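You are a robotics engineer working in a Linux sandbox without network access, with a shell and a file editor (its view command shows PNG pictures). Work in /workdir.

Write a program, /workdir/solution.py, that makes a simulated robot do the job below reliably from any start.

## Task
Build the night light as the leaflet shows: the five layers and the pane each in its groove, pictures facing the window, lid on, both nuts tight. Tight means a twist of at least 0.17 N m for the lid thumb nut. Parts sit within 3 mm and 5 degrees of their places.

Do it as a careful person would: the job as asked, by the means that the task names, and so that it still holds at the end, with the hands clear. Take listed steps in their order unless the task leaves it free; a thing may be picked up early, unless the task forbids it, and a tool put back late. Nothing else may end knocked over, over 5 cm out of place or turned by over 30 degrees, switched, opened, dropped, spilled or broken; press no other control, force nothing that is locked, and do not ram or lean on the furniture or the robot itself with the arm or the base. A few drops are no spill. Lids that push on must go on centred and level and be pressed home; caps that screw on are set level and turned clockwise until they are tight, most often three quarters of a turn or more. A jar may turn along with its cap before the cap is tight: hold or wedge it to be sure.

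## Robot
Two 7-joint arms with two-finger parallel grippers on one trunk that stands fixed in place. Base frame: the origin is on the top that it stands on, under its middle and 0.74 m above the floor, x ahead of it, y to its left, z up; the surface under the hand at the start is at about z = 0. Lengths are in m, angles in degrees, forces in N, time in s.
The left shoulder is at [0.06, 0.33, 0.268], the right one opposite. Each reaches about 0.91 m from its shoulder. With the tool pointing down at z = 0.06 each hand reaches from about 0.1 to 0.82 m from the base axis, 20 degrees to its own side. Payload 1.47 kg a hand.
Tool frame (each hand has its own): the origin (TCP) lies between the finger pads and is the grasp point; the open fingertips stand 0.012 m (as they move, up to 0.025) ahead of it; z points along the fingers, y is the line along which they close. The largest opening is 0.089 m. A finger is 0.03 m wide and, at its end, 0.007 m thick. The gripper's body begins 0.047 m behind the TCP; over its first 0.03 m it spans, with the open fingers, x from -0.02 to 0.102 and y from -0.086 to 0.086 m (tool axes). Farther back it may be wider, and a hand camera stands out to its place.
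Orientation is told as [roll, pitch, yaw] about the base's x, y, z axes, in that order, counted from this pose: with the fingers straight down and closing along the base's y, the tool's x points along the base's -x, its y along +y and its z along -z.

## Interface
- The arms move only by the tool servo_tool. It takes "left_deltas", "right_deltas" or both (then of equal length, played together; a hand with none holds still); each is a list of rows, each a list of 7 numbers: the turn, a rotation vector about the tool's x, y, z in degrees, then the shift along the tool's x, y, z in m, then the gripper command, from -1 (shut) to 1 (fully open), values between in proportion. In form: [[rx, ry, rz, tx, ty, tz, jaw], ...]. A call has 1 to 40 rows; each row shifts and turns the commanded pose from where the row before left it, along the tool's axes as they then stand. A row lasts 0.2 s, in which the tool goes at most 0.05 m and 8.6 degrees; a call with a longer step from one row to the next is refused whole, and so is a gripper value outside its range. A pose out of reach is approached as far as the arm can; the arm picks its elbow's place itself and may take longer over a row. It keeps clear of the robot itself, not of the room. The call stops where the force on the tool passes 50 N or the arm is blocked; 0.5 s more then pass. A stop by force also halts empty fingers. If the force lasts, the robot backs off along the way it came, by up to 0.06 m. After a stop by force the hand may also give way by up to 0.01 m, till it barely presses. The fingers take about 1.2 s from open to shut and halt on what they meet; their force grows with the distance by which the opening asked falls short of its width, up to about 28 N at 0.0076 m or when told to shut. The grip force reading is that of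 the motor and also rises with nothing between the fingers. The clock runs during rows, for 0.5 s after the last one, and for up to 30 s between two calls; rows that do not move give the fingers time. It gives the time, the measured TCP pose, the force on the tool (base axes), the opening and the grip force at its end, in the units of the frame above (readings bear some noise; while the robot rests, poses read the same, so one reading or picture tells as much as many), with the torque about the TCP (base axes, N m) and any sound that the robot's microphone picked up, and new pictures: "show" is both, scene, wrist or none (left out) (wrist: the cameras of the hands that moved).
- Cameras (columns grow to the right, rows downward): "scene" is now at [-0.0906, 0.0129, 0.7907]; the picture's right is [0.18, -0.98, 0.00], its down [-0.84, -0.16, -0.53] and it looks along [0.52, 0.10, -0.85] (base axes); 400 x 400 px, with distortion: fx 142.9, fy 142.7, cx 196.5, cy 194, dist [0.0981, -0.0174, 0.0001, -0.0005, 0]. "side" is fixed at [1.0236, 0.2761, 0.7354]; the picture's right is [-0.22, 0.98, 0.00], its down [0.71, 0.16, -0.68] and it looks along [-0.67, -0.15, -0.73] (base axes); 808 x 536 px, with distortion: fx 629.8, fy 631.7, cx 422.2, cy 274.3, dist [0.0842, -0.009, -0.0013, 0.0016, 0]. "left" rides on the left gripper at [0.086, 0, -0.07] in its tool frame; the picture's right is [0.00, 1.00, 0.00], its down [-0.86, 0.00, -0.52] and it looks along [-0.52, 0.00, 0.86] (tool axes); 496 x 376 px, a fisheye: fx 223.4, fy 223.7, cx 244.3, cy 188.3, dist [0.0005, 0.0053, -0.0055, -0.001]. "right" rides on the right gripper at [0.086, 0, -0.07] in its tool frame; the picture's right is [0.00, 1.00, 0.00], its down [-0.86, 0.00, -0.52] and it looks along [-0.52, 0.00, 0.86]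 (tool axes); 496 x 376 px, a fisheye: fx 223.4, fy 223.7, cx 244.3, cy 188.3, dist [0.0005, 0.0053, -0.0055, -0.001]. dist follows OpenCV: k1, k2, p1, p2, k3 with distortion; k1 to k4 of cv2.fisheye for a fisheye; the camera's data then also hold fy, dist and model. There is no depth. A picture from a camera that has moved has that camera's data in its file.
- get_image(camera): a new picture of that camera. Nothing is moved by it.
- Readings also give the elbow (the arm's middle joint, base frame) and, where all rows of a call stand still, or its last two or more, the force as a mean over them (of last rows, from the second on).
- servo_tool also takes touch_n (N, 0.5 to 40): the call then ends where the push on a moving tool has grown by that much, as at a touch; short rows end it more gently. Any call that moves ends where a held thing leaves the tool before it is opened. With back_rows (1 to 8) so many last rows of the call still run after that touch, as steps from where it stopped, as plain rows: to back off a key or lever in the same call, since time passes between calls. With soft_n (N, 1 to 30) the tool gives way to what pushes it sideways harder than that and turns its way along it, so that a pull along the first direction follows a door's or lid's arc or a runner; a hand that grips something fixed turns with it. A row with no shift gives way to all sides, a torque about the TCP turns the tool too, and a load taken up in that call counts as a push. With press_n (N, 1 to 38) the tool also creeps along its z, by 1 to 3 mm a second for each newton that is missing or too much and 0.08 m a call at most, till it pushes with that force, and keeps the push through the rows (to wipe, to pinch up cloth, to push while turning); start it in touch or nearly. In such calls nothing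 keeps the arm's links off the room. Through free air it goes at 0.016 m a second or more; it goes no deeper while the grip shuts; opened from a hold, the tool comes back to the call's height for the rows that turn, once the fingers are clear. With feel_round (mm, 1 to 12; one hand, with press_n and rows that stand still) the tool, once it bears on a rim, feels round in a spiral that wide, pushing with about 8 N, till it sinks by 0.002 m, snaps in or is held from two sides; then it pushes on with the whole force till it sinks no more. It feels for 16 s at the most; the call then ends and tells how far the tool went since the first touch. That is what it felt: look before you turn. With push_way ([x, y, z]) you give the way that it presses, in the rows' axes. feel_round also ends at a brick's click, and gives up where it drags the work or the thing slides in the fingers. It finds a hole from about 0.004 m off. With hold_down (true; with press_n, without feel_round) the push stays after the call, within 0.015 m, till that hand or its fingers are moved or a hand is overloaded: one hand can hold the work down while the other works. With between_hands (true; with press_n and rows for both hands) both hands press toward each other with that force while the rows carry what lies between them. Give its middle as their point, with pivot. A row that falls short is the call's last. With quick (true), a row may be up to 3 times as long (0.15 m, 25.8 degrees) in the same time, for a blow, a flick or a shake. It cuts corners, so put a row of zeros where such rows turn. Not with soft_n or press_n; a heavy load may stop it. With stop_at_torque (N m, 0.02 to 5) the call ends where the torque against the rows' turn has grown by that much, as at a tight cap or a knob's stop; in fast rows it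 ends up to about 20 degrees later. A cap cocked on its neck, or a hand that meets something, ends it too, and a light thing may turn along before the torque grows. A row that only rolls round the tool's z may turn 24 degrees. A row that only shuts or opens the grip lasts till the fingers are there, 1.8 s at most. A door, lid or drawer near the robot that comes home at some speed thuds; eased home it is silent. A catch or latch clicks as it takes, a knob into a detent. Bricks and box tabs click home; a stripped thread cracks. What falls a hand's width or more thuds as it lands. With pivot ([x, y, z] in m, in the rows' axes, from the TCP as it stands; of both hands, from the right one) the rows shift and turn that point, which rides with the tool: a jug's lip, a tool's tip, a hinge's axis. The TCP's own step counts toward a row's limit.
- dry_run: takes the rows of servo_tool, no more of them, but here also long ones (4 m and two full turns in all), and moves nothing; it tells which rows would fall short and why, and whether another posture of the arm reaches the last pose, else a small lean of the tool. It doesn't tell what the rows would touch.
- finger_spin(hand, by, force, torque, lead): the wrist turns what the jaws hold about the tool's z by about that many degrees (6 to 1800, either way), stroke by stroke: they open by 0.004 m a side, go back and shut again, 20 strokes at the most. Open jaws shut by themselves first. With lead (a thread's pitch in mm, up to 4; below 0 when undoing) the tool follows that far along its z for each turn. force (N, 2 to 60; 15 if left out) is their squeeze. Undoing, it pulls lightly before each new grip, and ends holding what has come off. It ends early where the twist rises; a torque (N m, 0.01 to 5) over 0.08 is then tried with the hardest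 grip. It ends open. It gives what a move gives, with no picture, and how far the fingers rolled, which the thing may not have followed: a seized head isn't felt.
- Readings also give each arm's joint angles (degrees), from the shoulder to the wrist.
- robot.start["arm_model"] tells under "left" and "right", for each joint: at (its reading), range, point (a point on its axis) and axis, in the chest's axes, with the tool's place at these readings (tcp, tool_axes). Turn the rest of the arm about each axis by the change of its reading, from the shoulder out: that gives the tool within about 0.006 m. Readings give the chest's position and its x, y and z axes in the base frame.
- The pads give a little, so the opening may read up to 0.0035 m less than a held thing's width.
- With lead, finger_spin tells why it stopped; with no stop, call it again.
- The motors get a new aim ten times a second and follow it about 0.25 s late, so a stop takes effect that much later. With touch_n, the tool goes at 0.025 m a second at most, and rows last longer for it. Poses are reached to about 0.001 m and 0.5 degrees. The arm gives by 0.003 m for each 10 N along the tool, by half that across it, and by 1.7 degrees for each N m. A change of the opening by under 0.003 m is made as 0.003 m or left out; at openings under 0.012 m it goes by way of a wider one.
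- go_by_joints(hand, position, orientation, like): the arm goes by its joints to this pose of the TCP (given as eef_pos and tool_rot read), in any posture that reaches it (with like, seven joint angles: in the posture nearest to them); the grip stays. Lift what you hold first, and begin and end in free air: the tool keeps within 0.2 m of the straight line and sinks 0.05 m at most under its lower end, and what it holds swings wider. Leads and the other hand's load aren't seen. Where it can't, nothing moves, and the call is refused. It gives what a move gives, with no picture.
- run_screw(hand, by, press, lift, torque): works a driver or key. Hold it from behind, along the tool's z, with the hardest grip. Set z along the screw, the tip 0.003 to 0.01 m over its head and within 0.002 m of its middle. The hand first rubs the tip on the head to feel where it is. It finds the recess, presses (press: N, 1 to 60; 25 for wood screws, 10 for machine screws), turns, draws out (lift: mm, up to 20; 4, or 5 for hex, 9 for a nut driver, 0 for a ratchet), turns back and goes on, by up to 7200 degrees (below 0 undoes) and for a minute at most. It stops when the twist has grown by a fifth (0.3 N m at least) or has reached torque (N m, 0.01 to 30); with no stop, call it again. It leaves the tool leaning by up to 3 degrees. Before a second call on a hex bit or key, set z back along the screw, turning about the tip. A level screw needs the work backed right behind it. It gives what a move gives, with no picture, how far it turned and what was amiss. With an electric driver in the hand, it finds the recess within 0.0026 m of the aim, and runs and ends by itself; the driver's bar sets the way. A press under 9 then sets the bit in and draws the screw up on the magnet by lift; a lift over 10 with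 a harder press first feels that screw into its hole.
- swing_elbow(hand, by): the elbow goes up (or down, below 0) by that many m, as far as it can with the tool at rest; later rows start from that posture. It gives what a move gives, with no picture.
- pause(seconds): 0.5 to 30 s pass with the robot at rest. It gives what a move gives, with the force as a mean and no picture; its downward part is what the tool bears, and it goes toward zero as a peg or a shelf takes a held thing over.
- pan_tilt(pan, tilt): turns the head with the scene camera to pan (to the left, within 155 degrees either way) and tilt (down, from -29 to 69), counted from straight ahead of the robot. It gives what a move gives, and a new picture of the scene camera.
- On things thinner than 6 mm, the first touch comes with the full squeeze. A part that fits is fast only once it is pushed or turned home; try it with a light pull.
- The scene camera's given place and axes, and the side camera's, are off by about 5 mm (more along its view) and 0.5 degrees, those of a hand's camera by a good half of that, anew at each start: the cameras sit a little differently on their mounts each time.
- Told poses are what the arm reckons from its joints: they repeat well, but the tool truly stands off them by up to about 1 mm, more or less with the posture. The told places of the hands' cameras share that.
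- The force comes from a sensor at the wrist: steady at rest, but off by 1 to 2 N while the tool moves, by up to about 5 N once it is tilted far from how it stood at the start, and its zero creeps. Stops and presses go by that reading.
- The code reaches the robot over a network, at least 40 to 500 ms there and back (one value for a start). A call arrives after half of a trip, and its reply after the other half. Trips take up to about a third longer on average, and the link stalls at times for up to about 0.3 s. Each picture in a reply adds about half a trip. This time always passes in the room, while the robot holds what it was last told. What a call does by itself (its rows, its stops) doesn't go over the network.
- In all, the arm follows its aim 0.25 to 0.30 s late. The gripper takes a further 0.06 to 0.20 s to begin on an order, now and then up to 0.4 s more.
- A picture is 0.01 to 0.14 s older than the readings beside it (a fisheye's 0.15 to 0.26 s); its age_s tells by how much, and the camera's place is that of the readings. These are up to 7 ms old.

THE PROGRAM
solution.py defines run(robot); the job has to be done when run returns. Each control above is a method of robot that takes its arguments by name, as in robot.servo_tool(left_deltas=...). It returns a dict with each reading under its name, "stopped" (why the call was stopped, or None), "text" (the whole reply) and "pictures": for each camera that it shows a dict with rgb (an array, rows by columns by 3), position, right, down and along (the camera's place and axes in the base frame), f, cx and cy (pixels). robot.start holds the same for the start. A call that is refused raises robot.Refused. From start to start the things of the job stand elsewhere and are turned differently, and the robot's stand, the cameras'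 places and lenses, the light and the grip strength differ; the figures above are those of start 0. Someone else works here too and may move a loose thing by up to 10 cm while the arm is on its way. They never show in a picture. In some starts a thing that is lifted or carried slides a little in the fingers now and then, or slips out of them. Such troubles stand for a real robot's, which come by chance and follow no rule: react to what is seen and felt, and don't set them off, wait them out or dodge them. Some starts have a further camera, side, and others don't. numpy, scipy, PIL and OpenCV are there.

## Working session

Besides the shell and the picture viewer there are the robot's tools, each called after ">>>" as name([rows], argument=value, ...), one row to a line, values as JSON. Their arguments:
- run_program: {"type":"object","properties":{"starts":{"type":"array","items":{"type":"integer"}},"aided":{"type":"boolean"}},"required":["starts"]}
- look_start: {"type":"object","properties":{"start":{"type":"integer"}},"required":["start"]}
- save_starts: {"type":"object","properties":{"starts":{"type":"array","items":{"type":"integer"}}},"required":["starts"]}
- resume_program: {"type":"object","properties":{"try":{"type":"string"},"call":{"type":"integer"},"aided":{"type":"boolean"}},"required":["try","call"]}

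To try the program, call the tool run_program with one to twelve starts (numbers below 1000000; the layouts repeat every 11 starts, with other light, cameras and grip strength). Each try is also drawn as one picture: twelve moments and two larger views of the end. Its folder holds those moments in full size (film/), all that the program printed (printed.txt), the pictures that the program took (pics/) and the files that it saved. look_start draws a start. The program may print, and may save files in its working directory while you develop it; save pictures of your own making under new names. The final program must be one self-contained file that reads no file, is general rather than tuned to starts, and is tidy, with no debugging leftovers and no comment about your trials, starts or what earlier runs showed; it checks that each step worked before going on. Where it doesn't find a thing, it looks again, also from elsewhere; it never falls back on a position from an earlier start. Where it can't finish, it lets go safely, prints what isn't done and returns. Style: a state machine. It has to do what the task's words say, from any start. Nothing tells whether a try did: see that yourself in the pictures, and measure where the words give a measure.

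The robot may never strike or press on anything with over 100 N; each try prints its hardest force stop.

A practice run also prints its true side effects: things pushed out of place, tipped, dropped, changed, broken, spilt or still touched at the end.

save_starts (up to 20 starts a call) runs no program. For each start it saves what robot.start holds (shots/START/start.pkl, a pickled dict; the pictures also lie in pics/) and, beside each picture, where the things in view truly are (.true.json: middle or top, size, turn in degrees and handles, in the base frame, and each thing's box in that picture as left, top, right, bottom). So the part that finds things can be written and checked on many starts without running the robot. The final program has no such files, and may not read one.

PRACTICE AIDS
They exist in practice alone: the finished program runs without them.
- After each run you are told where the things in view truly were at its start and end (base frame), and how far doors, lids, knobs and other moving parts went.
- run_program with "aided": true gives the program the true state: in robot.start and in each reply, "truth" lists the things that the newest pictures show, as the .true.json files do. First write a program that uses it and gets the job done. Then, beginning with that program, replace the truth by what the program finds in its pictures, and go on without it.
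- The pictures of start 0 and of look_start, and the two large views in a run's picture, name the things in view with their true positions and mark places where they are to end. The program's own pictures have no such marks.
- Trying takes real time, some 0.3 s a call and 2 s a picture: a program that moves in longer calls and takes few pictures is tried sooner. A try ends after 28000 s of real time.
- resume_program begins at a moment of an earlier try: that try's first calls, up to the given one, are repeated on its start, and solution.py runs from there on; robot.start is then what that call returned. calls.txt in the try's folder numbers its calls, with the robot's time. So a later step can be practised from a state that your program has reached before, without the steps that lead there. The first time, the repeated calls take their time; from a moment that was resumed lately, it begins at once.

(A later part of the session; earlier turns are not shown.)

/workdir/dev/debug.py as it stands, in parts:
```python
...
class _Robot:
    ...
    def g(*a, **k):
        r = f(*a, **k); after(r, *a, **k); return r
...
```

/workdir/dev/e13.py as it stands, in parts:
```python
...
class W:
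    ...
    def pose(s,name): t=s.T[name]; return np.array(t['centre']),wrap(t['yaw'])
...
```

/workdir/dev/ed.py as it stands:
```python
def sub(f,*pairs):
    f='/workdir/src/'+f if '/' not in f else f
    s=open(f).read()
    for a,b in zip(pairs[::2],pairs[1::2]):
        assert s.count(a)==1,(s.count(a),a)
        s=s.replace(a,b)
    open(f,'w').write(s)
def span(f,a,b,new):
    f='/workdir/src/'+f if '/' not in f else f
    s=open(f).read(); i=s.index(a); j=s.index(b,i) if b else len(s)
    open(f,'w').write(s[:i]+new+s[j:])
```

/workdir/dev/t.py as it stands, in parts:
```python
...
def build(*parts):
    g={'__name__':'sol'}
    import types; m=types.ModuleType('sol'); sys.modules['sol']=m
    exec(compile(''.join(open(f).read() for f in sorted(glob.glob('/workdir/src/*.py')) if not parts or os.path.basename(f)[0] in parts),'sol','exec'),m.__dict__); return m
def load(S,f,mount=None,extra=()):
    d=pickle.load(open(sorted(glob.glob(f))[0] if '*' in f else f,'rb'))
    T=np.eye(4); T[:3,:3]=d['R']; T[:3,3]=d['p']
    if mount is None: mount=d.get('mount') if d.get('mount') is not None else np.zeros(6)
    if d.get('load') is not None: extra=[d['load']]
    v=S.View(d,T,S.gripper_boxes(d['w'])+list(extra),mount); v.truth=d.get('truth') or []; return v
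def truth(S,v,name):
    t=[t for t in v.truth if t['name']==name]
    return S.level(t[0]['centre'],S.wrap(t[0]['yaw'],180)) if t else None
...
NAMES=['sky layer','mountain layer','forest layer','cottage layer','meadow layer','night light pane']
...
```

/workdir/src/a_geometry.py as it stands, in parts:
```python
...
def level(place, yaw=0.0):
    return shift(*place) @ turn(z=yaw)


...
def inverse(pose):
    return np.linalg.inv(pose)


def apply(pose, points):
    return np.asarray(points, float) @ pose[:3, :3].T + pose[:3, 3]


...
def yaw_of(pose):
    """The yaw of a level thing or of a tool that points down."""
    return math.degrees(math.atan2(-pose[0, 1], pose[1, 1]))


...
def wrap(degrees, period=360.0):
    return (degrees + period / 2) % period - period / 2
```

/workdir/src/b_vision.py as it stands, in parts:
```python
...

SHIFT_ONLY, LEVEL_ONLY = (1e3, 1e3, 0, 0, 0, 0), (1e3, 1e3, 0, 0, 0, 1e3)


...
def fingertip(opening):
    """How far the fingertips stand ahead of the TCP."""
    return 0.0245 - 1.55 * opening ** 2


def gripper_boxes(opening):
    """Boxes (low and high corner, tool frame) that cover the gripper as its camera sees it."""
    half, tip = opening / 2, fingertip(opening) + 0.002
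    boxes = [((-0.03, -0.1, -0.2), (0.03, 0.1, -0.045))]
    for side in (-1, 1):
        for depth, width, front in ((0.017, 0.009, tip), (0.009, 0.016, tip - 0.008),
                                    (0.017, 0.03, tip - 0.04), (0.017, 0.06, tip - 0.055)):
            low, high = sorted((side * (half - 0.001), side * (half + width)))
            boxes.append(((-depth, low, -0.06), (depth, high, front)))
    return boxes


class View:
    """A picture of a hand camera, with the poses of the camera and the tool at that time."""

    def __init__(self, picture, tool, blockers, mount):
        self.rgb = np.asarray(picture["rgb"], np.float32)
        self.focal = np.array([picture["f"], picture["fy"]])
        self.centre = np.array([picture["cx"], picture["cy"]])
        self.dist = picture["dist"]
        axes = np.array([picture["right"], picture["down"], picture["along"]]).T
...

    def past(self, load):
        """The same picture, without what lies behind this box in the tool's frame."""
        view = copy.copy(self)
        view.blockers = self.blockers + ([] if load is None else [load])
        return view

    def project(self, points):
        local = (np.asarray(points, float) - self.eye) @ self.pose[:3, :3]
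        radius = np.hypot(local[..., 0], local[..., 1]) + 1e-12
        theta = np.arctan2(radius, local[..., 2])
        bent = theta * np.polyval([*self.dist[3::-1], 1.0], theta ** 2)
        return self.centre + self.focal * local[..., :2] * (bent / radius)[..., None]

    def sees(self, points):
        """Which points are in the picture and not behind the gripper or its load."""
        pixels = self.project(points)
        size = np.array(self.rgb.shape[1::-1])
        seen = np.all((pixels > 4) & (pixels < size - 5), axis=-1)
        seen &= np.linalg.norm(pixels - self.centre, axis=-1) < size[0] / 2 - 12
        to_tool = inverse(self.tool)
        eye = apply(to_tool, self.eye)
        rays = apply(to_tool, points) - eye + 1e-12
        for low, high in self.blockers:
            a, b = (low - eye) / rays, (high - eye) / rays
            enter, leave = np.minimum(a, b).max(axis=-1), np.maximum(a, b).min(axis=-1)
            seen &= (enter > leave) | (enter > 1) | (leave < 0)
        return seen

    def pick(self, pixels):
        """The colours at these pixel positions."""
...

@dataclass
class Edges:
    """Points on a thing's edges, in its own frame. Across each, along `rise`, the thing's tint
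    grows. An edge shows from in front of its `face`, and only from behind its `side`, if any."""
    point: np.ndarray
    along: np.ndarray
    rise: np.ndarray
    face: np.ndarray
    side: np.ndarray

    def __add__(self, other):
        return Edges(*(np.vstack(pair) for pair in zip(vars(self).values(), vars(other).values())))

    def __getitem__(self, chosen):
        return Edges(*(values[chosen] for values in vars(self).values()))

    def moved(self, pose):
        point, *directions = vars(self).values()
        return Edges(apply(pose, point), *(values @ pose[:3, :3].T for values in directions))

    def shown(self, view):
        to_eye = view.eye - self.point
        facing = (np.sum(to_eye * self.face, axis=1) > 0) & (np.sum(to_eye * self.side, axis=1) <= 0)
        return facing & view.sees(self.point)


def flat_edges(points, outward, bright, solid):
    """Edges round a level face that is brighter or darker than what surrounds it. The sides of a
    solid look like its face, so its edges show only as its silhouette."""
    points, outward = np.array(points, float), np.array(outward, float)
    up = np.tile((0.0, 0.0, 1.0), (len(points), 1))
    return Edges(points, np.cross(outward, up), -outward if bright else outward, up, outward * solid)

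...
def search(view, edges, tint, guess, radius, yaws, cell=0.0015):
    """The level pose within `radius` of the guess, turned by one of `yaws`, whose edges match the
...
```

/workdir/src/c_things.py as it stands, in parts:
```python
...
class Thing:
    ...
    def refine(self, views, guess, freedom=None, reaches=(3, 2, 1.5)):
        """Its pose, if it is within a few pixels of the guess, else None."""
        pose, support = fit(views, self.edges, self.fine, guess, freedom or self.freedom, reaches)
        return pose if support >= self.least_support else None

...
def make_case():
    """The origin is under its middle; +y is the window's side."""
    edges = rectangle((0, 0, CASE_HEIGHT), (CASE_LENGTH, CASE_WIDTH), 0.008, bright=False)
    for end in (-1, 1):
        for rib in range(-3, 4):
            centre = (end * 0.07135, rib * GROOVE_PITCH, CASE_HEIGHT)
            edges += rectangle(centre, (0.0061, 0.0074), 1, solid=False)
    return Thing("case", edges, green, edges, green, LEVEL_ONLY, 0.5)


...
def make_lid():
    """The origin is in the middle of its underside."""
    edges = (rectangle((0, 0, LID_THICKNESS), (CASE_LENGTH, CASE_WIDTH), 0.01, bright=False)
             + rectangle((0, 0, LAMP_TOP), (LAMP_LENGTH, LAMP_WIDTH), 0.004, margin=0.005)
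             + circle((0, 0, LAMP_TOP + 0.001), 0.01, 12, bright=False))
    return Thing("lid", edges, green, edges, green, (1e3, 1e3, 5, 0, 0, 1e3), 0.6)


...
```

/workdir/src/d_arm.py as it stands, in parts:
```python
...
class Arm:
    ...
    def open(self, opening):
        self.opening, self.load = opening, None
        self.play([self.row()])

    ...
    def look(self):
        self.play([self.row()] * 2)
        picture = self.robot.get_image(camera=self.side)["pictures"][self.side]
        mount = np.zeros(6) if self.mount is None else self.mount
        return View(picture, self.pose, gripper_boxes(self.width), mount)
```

View /workdir/v1.png

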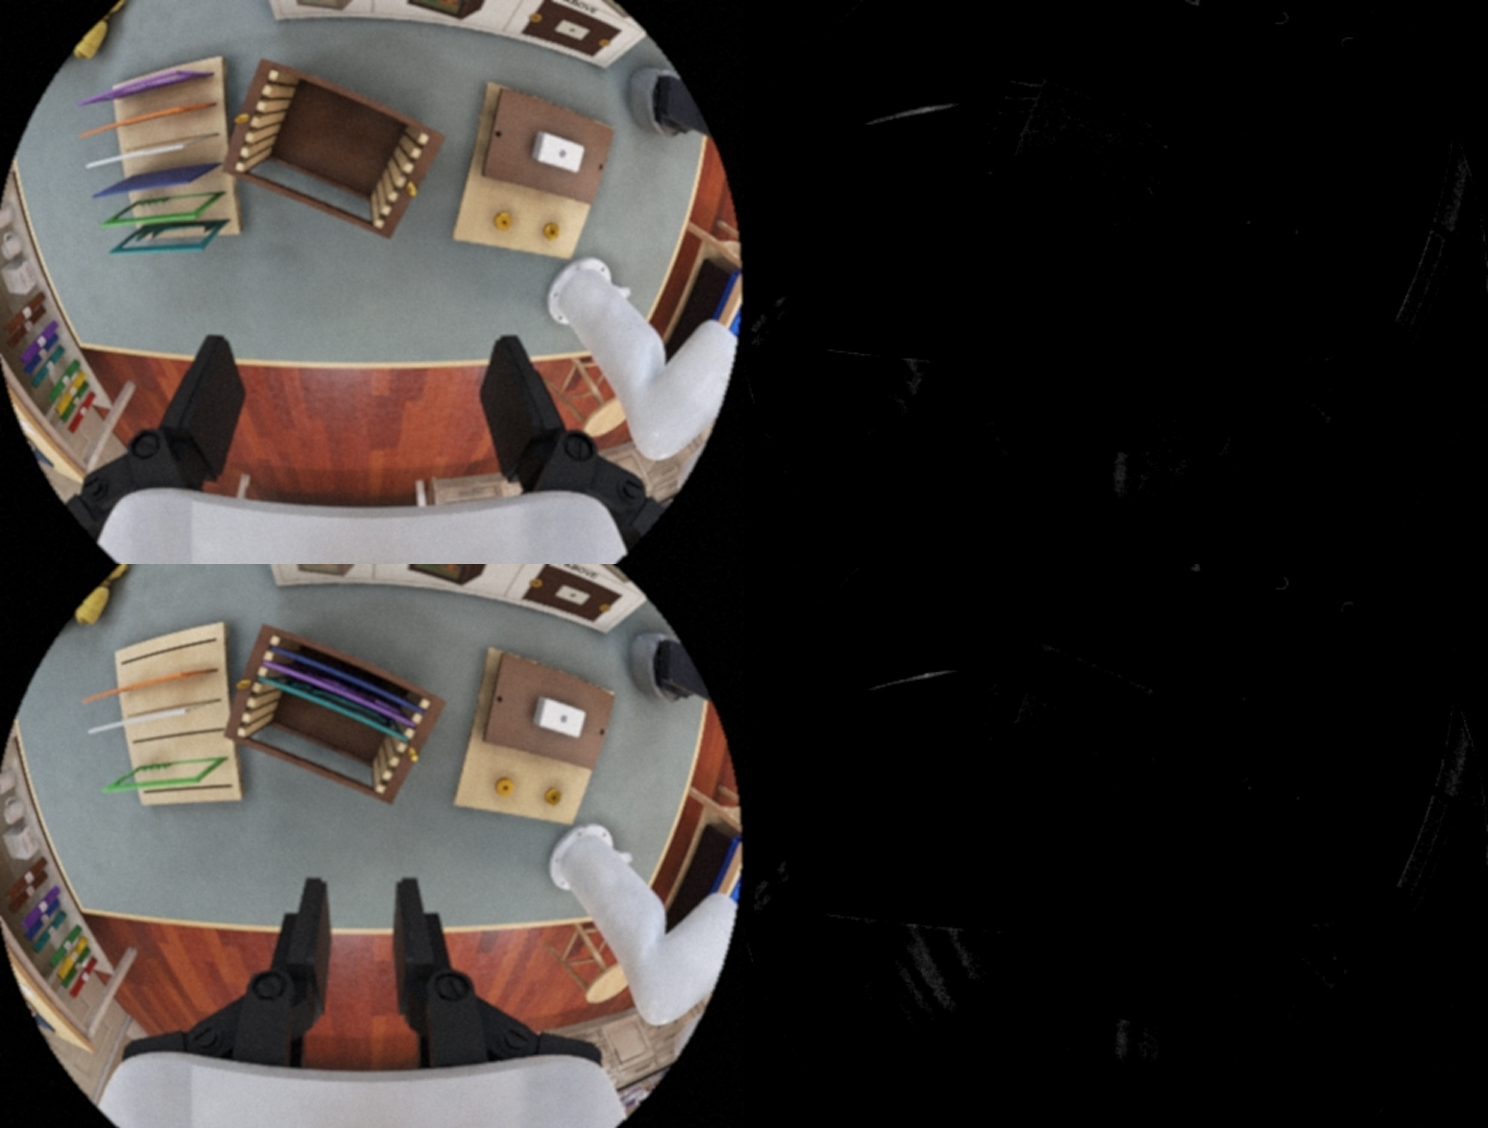

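```bash
cd /workdir/dev && cat > r1.py <<'E'
import re,sys,glob,numpy as np
np.set_printoptions(precision=2,suppress=True,linewidth=200)
num=lambda s:[float(x) for x in re.findall(r'-?\d+\.?\d*',s)]
for f in sorted(glob.glob('/workdir/runs/%s_start*/log.txt'%sys.argv[1])):
    print(f); state=None
    for l in open(f):
        m=re.match(r'\s*[\d.]+ #\d+ (\S.*) (FIND|PICK|AIM|PLACE|CHECK|NEXT)$',l)
        if m:
            name,state=m.groups()
            if state=='FIND': g=[]; fx=[]
            continue
        if ' grip ' in l: g.append(num(l.split('grip')[1]))
        m=re.search(r'fit (.*?) \[[\d, ]*\] \[(.*?)\] y(\S+) r\[(.*?)\] sup (\S+)',l)
        if m:
            p=np.array(num(m[2])); y=float(m[3])
            if state=='FIND' and m[1]==name: fx.append(p[0])
            if m[1]=='case': c,cy=p,y
            elif state=='CHECK' and m[1]==name and name!='lid':
                a=np.radians(cy); d=p-c; k=['sky','mou','for','cot','mea','pan'].index(name[:3])
                print('  %-8s'%name[:8],'rack x',np.array(fx[-2:]),'grip x',np.array([q[0] for q in g]),'y %.2f yaw %.2f'%(g[-1][1],g[-1][5]),'| seen x %.2f y %.2f z %.1f'%(d[0]*np.cos(a)+d[1]*np.sin(a),-d[0]*np.sin(a)+d[1]*np.cos(a)-(k-2.5)*15,p[2]),m[5])
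E
python r1.py 019
```

```text
/workdir/runs/019_start1/log.txt
  sky laye rack x [665.2 664.3] grip x [0.33 1.66] y -0.29 yaw -0.33 | seen x -0.20 y -0.50 z 113.0 0.93
  mountain rack x [667.5 667.3] grip x [-0.05  0.03] y 0.03 yaw -0.00 | seen x -0.14 y 0.00 z 112.8 0.89
  forest l rack x [664.1 662.4] grip x [0.16 1.81] y 0.04 yaw -0.08 | seen x -0.29 y -0.90 z 112.6 1.00
  cottage  rack x [666.7 665.9] grip x [-0.18  0.63] y 0.02 yaw -0.21 | seen x -0.02 y 0.00 z 112.3 0.94
  meadow l rack x [664.6 663.9] grip x [0.52 1.83] y 0.29 yaw -0.02 | seen x 0.76 y 0.29 z 112.5 0.94
/workdir/runs/019_start2/log.txt
  sky laye rack x [670.6 670.1] grip x [0.06 0.36] y -0.15 yaw -0.01 | seen x 0.66 y -0.28 z 112.5 1.00
  mountain rack x [670.8 669.8] grip x [0.19 1.23] y 0.11 yaw 0.20 | seen x 0.83 y -0.09 z 112.7 1.00
  forest l rack x [670.4 670.1] grip x [-0.02 -0.06] y 0.17 yaw 0.06 | seen x -0.32 y -0.37 z 112.1 1.00
  cottage  rack x [670.7 669.9] grip x [-0.38  0.01] y 0.36 yaw 0.00 | seen x 0.04 y -0.12 z 111.2 1.00
  meadow l rack x [670.5 669.6] grip x [0.4  1.01] y 0.23 yaw 0.07 | seen x 0.10 y -0.28 z 112.2 1.00
  pane     rack x [669.7 670.8] grip x [0.33 0.51] y 0.68 yaw 0.08 | seen x 0.52 y -0.22 z 110.1 1.00
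/workdir/runs/019_start3/log.txt
  sky laye rack x [670.  668.9] grip x [0.19 1.58] y 0.15 yaw 0.06 | seen x 0.21 y 0.44 z 112.6 1.00
  mountain rack x [672.6 672.5] grip x [-0.15 -0.48] y -0.14 yaw -0.07 | seen x 0.20 y -0.02 z 113.3 1.00
  forest l rack x [668.1 668. ] grip x [0.42 0.92] y 0.01 yaw 0.01 | seen x 0.23 y -0.06 z 112.8 1.00
  cottage  rack x [671.8 670.6] grip x [-0.39  0.26] y -0.06 yaw -0.02 | seen x 1.23 y 0.94 z 112.4 1.00
  meadow l rack x [669.5 668.5] grip x [0.11 0.77] y -0.13 yaw 0.01 | seen x 0.71 y 0.87 z 112.5 1.00
  pane     rack x [670.1 670.2] grip x [-0.19  0.88] y -0.52 yaw -0.13 | seen x -0.75 y 0.79 z 110.0 1.00
/workdir/runs/019_start9/log.txt
  sky laye rack x [669.8 669.2] grip x [-0.59  0.6 ] y 0.07 yaw -0.12 | seen x -0.42 y 0.51 z 112.5 1.00
  mountain rack x [670.2 670.1] grip x [0.31 0.93] y 0.10 yaw -0.16 | seen x 0.78 y 0.06 z 113.3 0.97
  forest l rack x [670. 670.] grip x [0.11 0.32] y 0.29 yaw -0.06 | seen x 0.31 y -0.29 z 112.8 1.00
```

```bash
cd /workdir/dev && cp -r ../src /workdir/dev/src_019 && python - <<'E'
from ed import *
span('b_vision.py','def gripper_boxes','class View','''@dataclass
class Box:
    """A box between two corners in the frame of a pose."""
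    pose: np.ndarray
    low: tuple
    high: tuple

    def holds(self, points):
        local = apply(inverse(self.pose), points)
        return np.all((local > self.low) & (local < self.high), axis=-1)

    def hides(self, eye, points):
        """Which points lie in it or behind it, seen from the eye."""
        eye, points = apply(inverse(self.pose), eye), apply(inverse(self.pose), points)
        a, b = ((corner - eye) / (points - eye + 1e-12) for corner in (self.low, self.high))
        enter, leave = np.minimum(a, b).max(axis=-1), np.maximum(a, b).min(axis=-1)
        return (enter < leave) & (enter < 1) & (leave > 0)


def gripper_boxes(tool, opening):
    """Boxes that cover the gripper as its camera sees it."""
    half, tip = opening / 2, fingertip(opening) + 0.002
    boxes = [Box(tool, (-0.03, -0.1, -0.2), (0.03, 0.1, -0.045))]
    for side in (-1, 1):
        for depth, width, front in ((0.017, 0.009, tip), (0.009, 0.016, tip - 0.008),
                                    (0.017, 0.03, tip - 0.04), (0.017, 0.06, tip - 0.055)):
            low, high = sorted((side * (half - 0.001), side * (half + width)))
            boxes.append(Box(tool, (-depth, low, -0.06), (depth, high, front)))
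    return boxes


''')
span('b_vision.py','    def past(self','    def project','''    def past(self, *boxes):
        """The same picture, without what lies in or behind these boxes."""
        view = copy.copy(self)
        view.blockers = [*self.blockers, *boxes]
        return view

''')
span('b_vision.py','''        to_tool = inverse(self.tool)''','''        return seen

    def pick''','''        for box in self.blockers:
            seen &= ~box.hides(self.eye, points)
''')
sub('b_vision.py','''not behind the gripper or its load."""''','''not behind a blocker."""''')
sub('c_things.py','''green, edges, green, LEVEL_ONLY, 0.5)''','''green, edges, green, ANY_HEIGHT, 0.5)''','''(1e3, 1e3, 5, 0, 0, 1e3), 0.6)''','''ANY_HEIGHT, 0.6)''')
sub('b_vision.py','''SHIFT_ONLY, LEVEL_ONLY = (1e3, 1e3, 0, 0, 0, 0), (1e3, 1e3, 0, 0, 0, 1e3)''','''SHIFT_ONLY, LEVEL_ONLY = (1e3, 1e3, 0, 0, 0, 0), (1e3, 1e3, 0, 0, 0, 1e3)
ANY_HEIGHT = (1e3, 1e3, 5, 0, 0, 1e3)''')
sub('d_arm.py','gripper_boxes(self.width)','gripper_boxes(self.pose, self.width)')
sub('/workdir/dev/t.py','''extra=[d['load']]''','''extra=[S.Box(T,*d['load'])] if extra=='load' else extra''','''S.gripper_boxes(d['w'])+list(extra)''','''S.gripper_boxes(T,d['w'])+([] if extra=='load' else list(extra))''')
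E
cat > t10.py <<'E'
# sightings of plates from earlier close views / overviews
from t import *
import re
S=build('a','b','c')
OFF=S.Box(np.eye(4),(-1,-1,-1),(1,-0.01,1))
for run in sorted(glob.glob('/workdir/runs/019_start*')):
    for f in sorted(glob.glob(run+'/v*.pkl'))[:40]:
        v=load(S,f); d=pickle.load(open(f,'rb'))
        if d['load'] is not None or not (v.tool[0,3]>0.58 or v.tool[2,3]>0.3): continue
        c=[t for t in v.truth if t['name']=='night light case']
        boxes=[OFF]+([S.Box(S.level((*c[0]['centre'][:2],0),c[0]['yaw']),(-.093,-.061,0),(.093,.061,.135))] if c else [])
        out=[]; t0=time.time()
        for th,n in zip(S.PLATES,NAMES):
            t=truth(S,v,n)
            if t is None or t[0,3]<0.6: out.append('      -       '); continue
            w=v.past(*boxes)
            r=S.search(w,th.outline,th.coarse,S.level((*v.tool[:2,3],S.RACK_TOP)),0.27,S.HALF_TURN)
            p=th.refine([w],r,reaches=(5,3,2,1.5))
            e=(r if p is None else p)[:2,3]-t[:2,3]
            out.append('%s%4.0f %4.0f %3.0f'%('x' if p is None else ' ',e[0]*1e3,e[1]*1e3,S.wrap(S.yaw_of(r),180)))
        print(f[14:],np.round(v.tool[:3,3]*1e3),'|'.join(out),'%.1f'%(time.time()-t0))
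E
python t10.py
```

```text
019_start1/v001.pkl [420. 150. 341.]    -4    1   2|   -4    1  -2|   -2    0   2|x -53    1   2|   -2    1   0|   -3    1   2 7.9
019_start1/v009.pkl [615. 137. 189.]     0    0   0|    0   -1   2|   -0    0   0|    1   -1   2|    1    0   0|   -1   -1   0 7.8
019_start1/v010.pkl [617. 197. 189.]     0   -1   0|   -0   -2   2|    0   -0   0|    1   -1   2|    1   -0   0|   -1   -1   2 7.5
019_start1/v011.pkl [620.  77. 188.]     0    0   0|    0   -1   2|   -1    1   0|    1   -0   0|    0    1   0|   -1    0   0 7.9
019_start1/v012.pkl [714. 139. 189.]    -1    0   0|    0   -1   2|   -0    1   0|    0   -1   2|    0    0   0|  -43  250   0 7.5
019_start1/v016.pkl [617.  22. 188.]       -       |    0   -0   0|   -0    1   0|    1   -0   0|    1    1   0|   -1    0   0 5.1
019_start1/v017.pkl [686.  22. 188.]       -       |    0   -0   0|   -0    1   0|    1    0   0|x -15  -45 -40|   -0    1   0 5.1
019_start1/v021.pkl [616. 214. 188.]       -       |      -       |    0    0   0|    1   -1   2|    1   -0   2|x  -0    0   2 4.1
019_start1/v022.pkl [713. 216. 188.]       -       |      -       |   -2   -0   2|    0   -2   2|x  76    3   2|    6   -3   0 4.1
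019_start1/v026.pkl [421. 150. 340.]       -       |      -       |      -       |  -29   -1   0|    1    0   0|    1    1   0 3.0
019_start1/v027.pkl [591.  60. 188.]       -       |      -       |      -       |    0   -0   0|    1    0  -2|    0    0   0 3.7
019_start1/v028.pkl [620.  61. 188.]       -       |      -       |      -       |    1   -0   0|    0    0   0|   -1    0   0 4.0
019_start1/v029.pkl [701.  62. 188.]       -       |      -       |      -       |   -3    0   0|    0    1  -2|  -70  220   0 3.9
019_start1/v033.pkl [619. 174. 187.]       -       |      -       |      -       |      -       |    1   -0   0|   -1   -0   0 2.6
019_start1/v034.pkl [713. 176. 187.]       -       |      -       |      -       |      -       |   -0   -0   0|   -0   -1   0 2.6
019_start2/v001.pkl [420. 150. 340.]    -3    1   0|   -3    1  -2|   -1    1   0|    3    0   0|   -4    1   0|   -2    1   0 8.0
019_start2/v009.pkl [623. 134. 188.]     1    0   0|    1   -0   0|    0    1   0|    1   -0   0|    1    1   0|   -0    0   0 7.8
019_start2/v010.pkl [624. 195. 188.]     0   -0   0|    1   -1   0|    0    0   0|    0   -1   0|    0    0   0|   -0   -0   0 7.9
019_start2/v011.pkl [625.  74. 188.]     0    1   0|    0    0   0|    0    1   0|    1    0   0|    0    1   0|   -0    1   0 7.8
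019_start2/v012.pkl [719. 134. 188.]    -1    0   0|    1   -1   0|   -0    1   0|    0   -0   0|    0    1   0|  -37  252   0 7.8
019_start2/v016.pkl [621.  22. 188.]       -       |    1    0   0|    1    1   0|    1    1   0|    0    1   0|   -0    1   0 6.9
019_start2/v017.pkl [690.  22. 188.]       -       |    0    1   0|   -0    2   0|    0    1   0|    0    2   0|    0    1   0 6.7
019_start2/v021.pkl [623. 211. 188.]       -       |      -       |    0    1   0|    1   -1   0|    1    0   0|x   1   -0   0 5.5
019_start2/v022.pkl [719. 211. 188.]       -       |      -       |   -1    0   0|    0   -1   0|    0    0   0|    7   -2   0 5.6
019_start2/v026.pkl [631.  59. 189.]       -       |      -       |      -       |    1    0   0|    0    1   0|   -0    1   0 4.1
019_start2/v027.pkl [625.  59. 188.]       -       |      -       |      -       |    1    0   0|    0    1   0|   -0    1   0 4.0
019_start2/v028.pkl [705.  60. 189.]       -       |      -       |      -       |   13    0   0|   -0    1   0|  -59  223   0 4.1
019_start2/v032.pkl [623. 172. 189.]       -       |      -       |      -       |      -       |    1    0   0|   -0    0   0 2.8
019_start2/v033.pkl [719. 172. 188.]       -       |      -       |      -       |      -       |   -1    1   0|   -9    0   0 2.8
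019_start2/v037.pkl [622.  97. 187.]       -       |      -       |      -       |      -       |      -       |   -0    0   0 1.4
019_start2/v038.pkl [718.  96. 186.]       -       |      -       |      -       |      -       |      -       |    3    0   0 1.4
019_start3/v001.pkl [420. 150. 340.]     3    0   2|    6    0   0|    2   -0   2|  -15   -1   0|    5    1   0|   -1    1   2 8.0
019_start3/v009.pkl [627. 137. 188.]    -0    1   0|    1   -0   0|    0    1   0|    1    0   2|    0    1   0|   -1    0   2 7.8
019_start3/v010.pkl [623. 198. 188.]    -0    0   2|    1   -1   0|  -15    1   2|    1   -0   2|    0    0   2|   -1   -0   2 6.1
019_start3/v011.pkl [625.  78. 188.]    -0    2   0|    1    0   2|    0    2   0|    1    1   2|    0    2   2|   -1    1   0 6.4
019_start3/v012.pkl [719. 140. 188.]    12    1   2|    0   -1   0|   -0    1   0|    0   -0   2|   -1    1   0|  -60  250   0 7.4
019_start3/v016.pkl [633.  23. 188.]       -       |    1    1   0|    2    1   0|    1    1   0|    0    1   0|   -1    1   0 6.1
019_start3/v017.pkl [691.  25. 188.]       -       |   -0    0   0|   -0    2   2|    0    1   0|x -15  -45 -40|   -1    2   0 6.2
019_start3/v021.pkl [624. 213. 188.]       -       |      -       |    0    1   0|    0   -0   2|    0    0   2|   -1    0   2 4.6
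019_start3/v022.pkl [717. 215. 188.]       -       |      -       |   -1    1   0|    0   -0   2|   -0    1   2|x   7    1   0 4.0
019_start3/v026.pkl [610.  60. 188.]       -       |      -       |      -       |    0    1   0|    0    1   0|   -1    1   0 3.0
019_start3/v027.pkl [625.  63. 188.]       -       |      -       |      -       |    1    1   0|    0    1   0|   -1    1   0 3.2
019_start3/v028.pkl [706.  64. 188.]       -       |      -       |      -       |   14    1   0|   -0    2   0|x  16   64   2 3.2
019_start3/v032.pkl [629. 176. 188.]       -       |      -       |      -       |      -       |x  12    1   2|   -1    0   0 2.1
019_start3/v033.pkl [718. 177. 189.]       -       |      -       |      -       |      -       |    3    1   0|   -1   -0   0 2.1
019_start3/v037.pkl [623. 100. 187.]       -       |      -       |      -       |      -       |      -       |   -1    2   2 1.0
019_start3/v038.pkl [718. 103. 187.]       -       |      -       |      -       |      -       |      -       |    2    2   0 1.0
019_start3/v039.pkl [623. 101. 187.]       -       |      -       |      -       |      -       |      -       |   -1    1   0 1.3
019_start3/v040.pkl [718. 103. 187.]       -       |      -       |      -       |      -       |      -       |    2    2   0 1.3
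019_start9/v001.pkl [420. 150. 339.]     2   -4   0|    7   -5  -4|    4   -4   0|x -69   -2   0|    4   -3   0|    3   -4   0 7.8
019_start9/v010.pkl [627. 130. 187.]    -0    0   0|   -0   -1   0|   -0    0   0|   -0   -1   0|    0    0   0|   -1   -0   0 7.8
019_start9/v011.pkl [624. 195. 187.]    -0   -0   0|   -0   -2   0|   -0    0   0|   -0   -1   0|    0   -0   0|   -1   -1   0 8.3
019_start9/v012.pkl [624.  74. 187.]    -0    1   0|   -0   -0   0|   -0    1   0|    0    0   0|   -0    1   0|   -1    1   0 7.8
019_start9/v013.pkl [719. 135. 187.]    -1    0   0|   -0   -1   0|   -1    1   0|   -0   -1   0|   -0    1   0|  -59  249   0 7.8
019_start9/v017.pkl [631.  15. 188.]       -       |    0    0   0|    2    1   0|    0    0   0|   -0    1   0|   -1    0   0 6.5
019_start9/v018.pkl [623.  21. 187.]       -       |    0   -0   0|    0    1   0|   -0    0   0|   -0    1   0|   -1    0   0 6.4
019_start9/v019.pkl [689.  21. 188.]       -       |   -0    0   0|   -0    1   0|   -0    1   0|x -43  -22 -42|   -0    1   0 6.5
019_start9/v023.pkl [627. 206. 188.]       -       |      -       |    0    0   0|   -0   -1   0|    0   -0   0|   -1   -0   0 5.2
019_start9/v024.pkl [719. 210. 188.]       -       |      -       |   -2    0   0|   -1   -1   0|   -1   -0   0|x   8    0   0 5.2
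019_start9/v028.pkl [420. 151. 340.]       -       |      -       |      -       |x -36    1   0|   -0   -1   0|    0    0   0 4.0
```

```bash
cd /workdir && python - <<'E'
import pickle,glob,json
for i in range(20):
    try: d=pickle.load(open(f'shots/{i}/start.pkl','rb'))
    except Exception as e: continue
    L=[]
    for f in glob.glob(f'shots/{i}/pics/*scene*.true.json'):
        t=json.load(open(f)); t=t if isinstance(t,list) else t.get('things',t)
        L=[(x.get('centre'),x.get('size'),x.get('yaw')) for x in t if 'leaflet' in x['name']]
    print(i,d['left_eef_pos'],d['left_tool_rot'],d['right_eef_pos'],d['right_tool_rot'],L)
E
```

```text
0 [0.3415, 0.1921, 0.3693] [0.0, 0.0, 0.0] [0.5108, -0.0794, 0.3833] [0.0, 0.0, 0.0] [([0.458, -0.155, 0.133], [0.42, 0.193, 0.265], 172.0)]
1 [0.3903, 0.2484, 0.3247] [0.0, 0.0, 0.0] [0.3855, -0.07, 0.3434] [0.0, 0.0, 0.0] [([0.32, -0.144, 0.133], [0.42, 0.193, 0.265], 171.0)]
2 [0.3156, 0.2322, 0.3882] [0.0, 0.0, 0.0] [0.3743, -0.116, 0.3804] [0.0, 0.0, 0.0] [([0.355, -0.159, 0.133], [0.42, 0.193, 0.265], 167.0)]
3 [0.3819, 0.2616, 0.302] [0.0, 0.0, 0.1] [0.3811, -0.091, 0.3591] [0.0, 0.0, 0.0] [([0.419, -0.147, 0.133], [0.42, 0.193, 0.265], -177.0)]
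4 [0.3191, 0.2268, 0.3805] [0.0, 0.0, 0.0] [0.4555, -0.0814, 0.3743] [-0.1, 0.0, 0.1] [([0.423, -0.163, 0.133], [0.42, 0.193, 0.265], -179.0)]
5 [0.3789, 0.2662, 0.3546] [0.0, 0.0, 0.1] [0.5063, -0.0788, 0.278] [0.0, 0.0, 0.1] [([0.495, -0.162, 0.133], [0.42, 0.193, 0.265], 171.0)]
6 [0.3583, 0.2934, 0.3223] [-0.1, 0.2, 0.2] [0.318, -0.0361, 0.3674] [0.0, 0.0, 0.0] [([0.401, -0.157, 0.133], [0.42, 0.193, 0.265], 179.0)]
7 [0.3328, 0.2066, 0.353] [0.0, 0.0, 0.0] [0.3827, -0.0824, 0.3379] [0.0, 0.0, 0.0] [([0.407, -0.156, 0.133], [0.42, 0.193, 0.265], -179.0)]
8 [0.3316, 0.2082, 0.3829] [0.1, 0.0, 0.0] [0.4601, -0.0503, 0.3488] [0.0, 0.0, 0.0] [([0.381, -0.151, 0.133], [0.42, 0.193, 0.265], -179.0)]
9 [0.3639, 0.2859, 0.3143] [0.0, 0.0, 0.0] [0.3824, -0.083, 0.2993] [0.0, 0.0, 0.0] [([0.307, -0.126, 0.133], [0.42, 0.193, 0.265], 178.0)]
10 [0.3825, 0.2604, 0.3182] [0.0, 0.1, 0.0] [0.3846, -0.0739, 0.2949] [0.0, 0.0, 0.0] [([0.495, -0.138, 0.133], [0.42, 0.193, 0.265], 173.0)]
11 [0.3989, 0.2346, 0.2873] [0.1, 0.0, 0.0] [0.3837, -0.0776, 0.3338] [0.0, 0.0, 0.0] [([0.458, -0.155, 0.133], [0.42, 0.193, 0.265], 172.0)]
12 [0.3634, 0.2864, 0.3463] [0.0, 0.0, 0.0] [0.3906, -0.029, 0.3162] [0.1, 0.1, -0.1] [([0.32, -0.144, 0.133], [0.42, 0.193, 0.265], 171.0)]
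13 [0.371, 0.277, 0.3034] [0.0, -0.1, 0.0] [0.3889, -0.0496, 0.309] [0.0, 0.0, 0.0] [([0.355, -0.159, 0.133], [0.42, 0.193, 0.265], 167.0)]
14 [0.4564, 0.3002, 0.3058] [-0.1, -0.2, 0.1] [0.389, -0.0462, 0.3131] [0.0, -0.1, 0.1] [([0.421, -0.153, 0.133], [0.42, 0.193, 0.265], -176.0)]
15 [0.359, 0.2922, 0.3772] [0.0, 0.0, 0.0] [0.4517, -0.1006, 0.366] [0.0, 0.0, 0.0] [([0.423, -0.164, 0.133], [0.42, 0.193, 0.265], -179.0)]
16 [0.3701, 0.2775, 0.3444] [0.0, 0.0, 0.0] [0.3753, -0.112, 0.3853] [0.0, 0.0, 0.1] [([0.495, -0.162, 0.133], [0.42, 0.193, 0.265], 171.0)]
17 [0.3641, 0.2854, 0.3525] [0.0, 0.0, 0.0] [0.3892, -0.0419, 0.3373] [0.0, 0.0, 0.1] [([0.404, -0.16, 0.133], [0.42, 0.193, 0.265], 180.0)]
19 [0.3769, 0.2687, 0.361] [0.0, 0.0, 0.1] [0.3175, -0.0424, 0.3749] [-0.1, 0.1, 0.1] [([0.381, -0.151, 0.133], [0.42, 0.193, 0.265], -179.0)]
```

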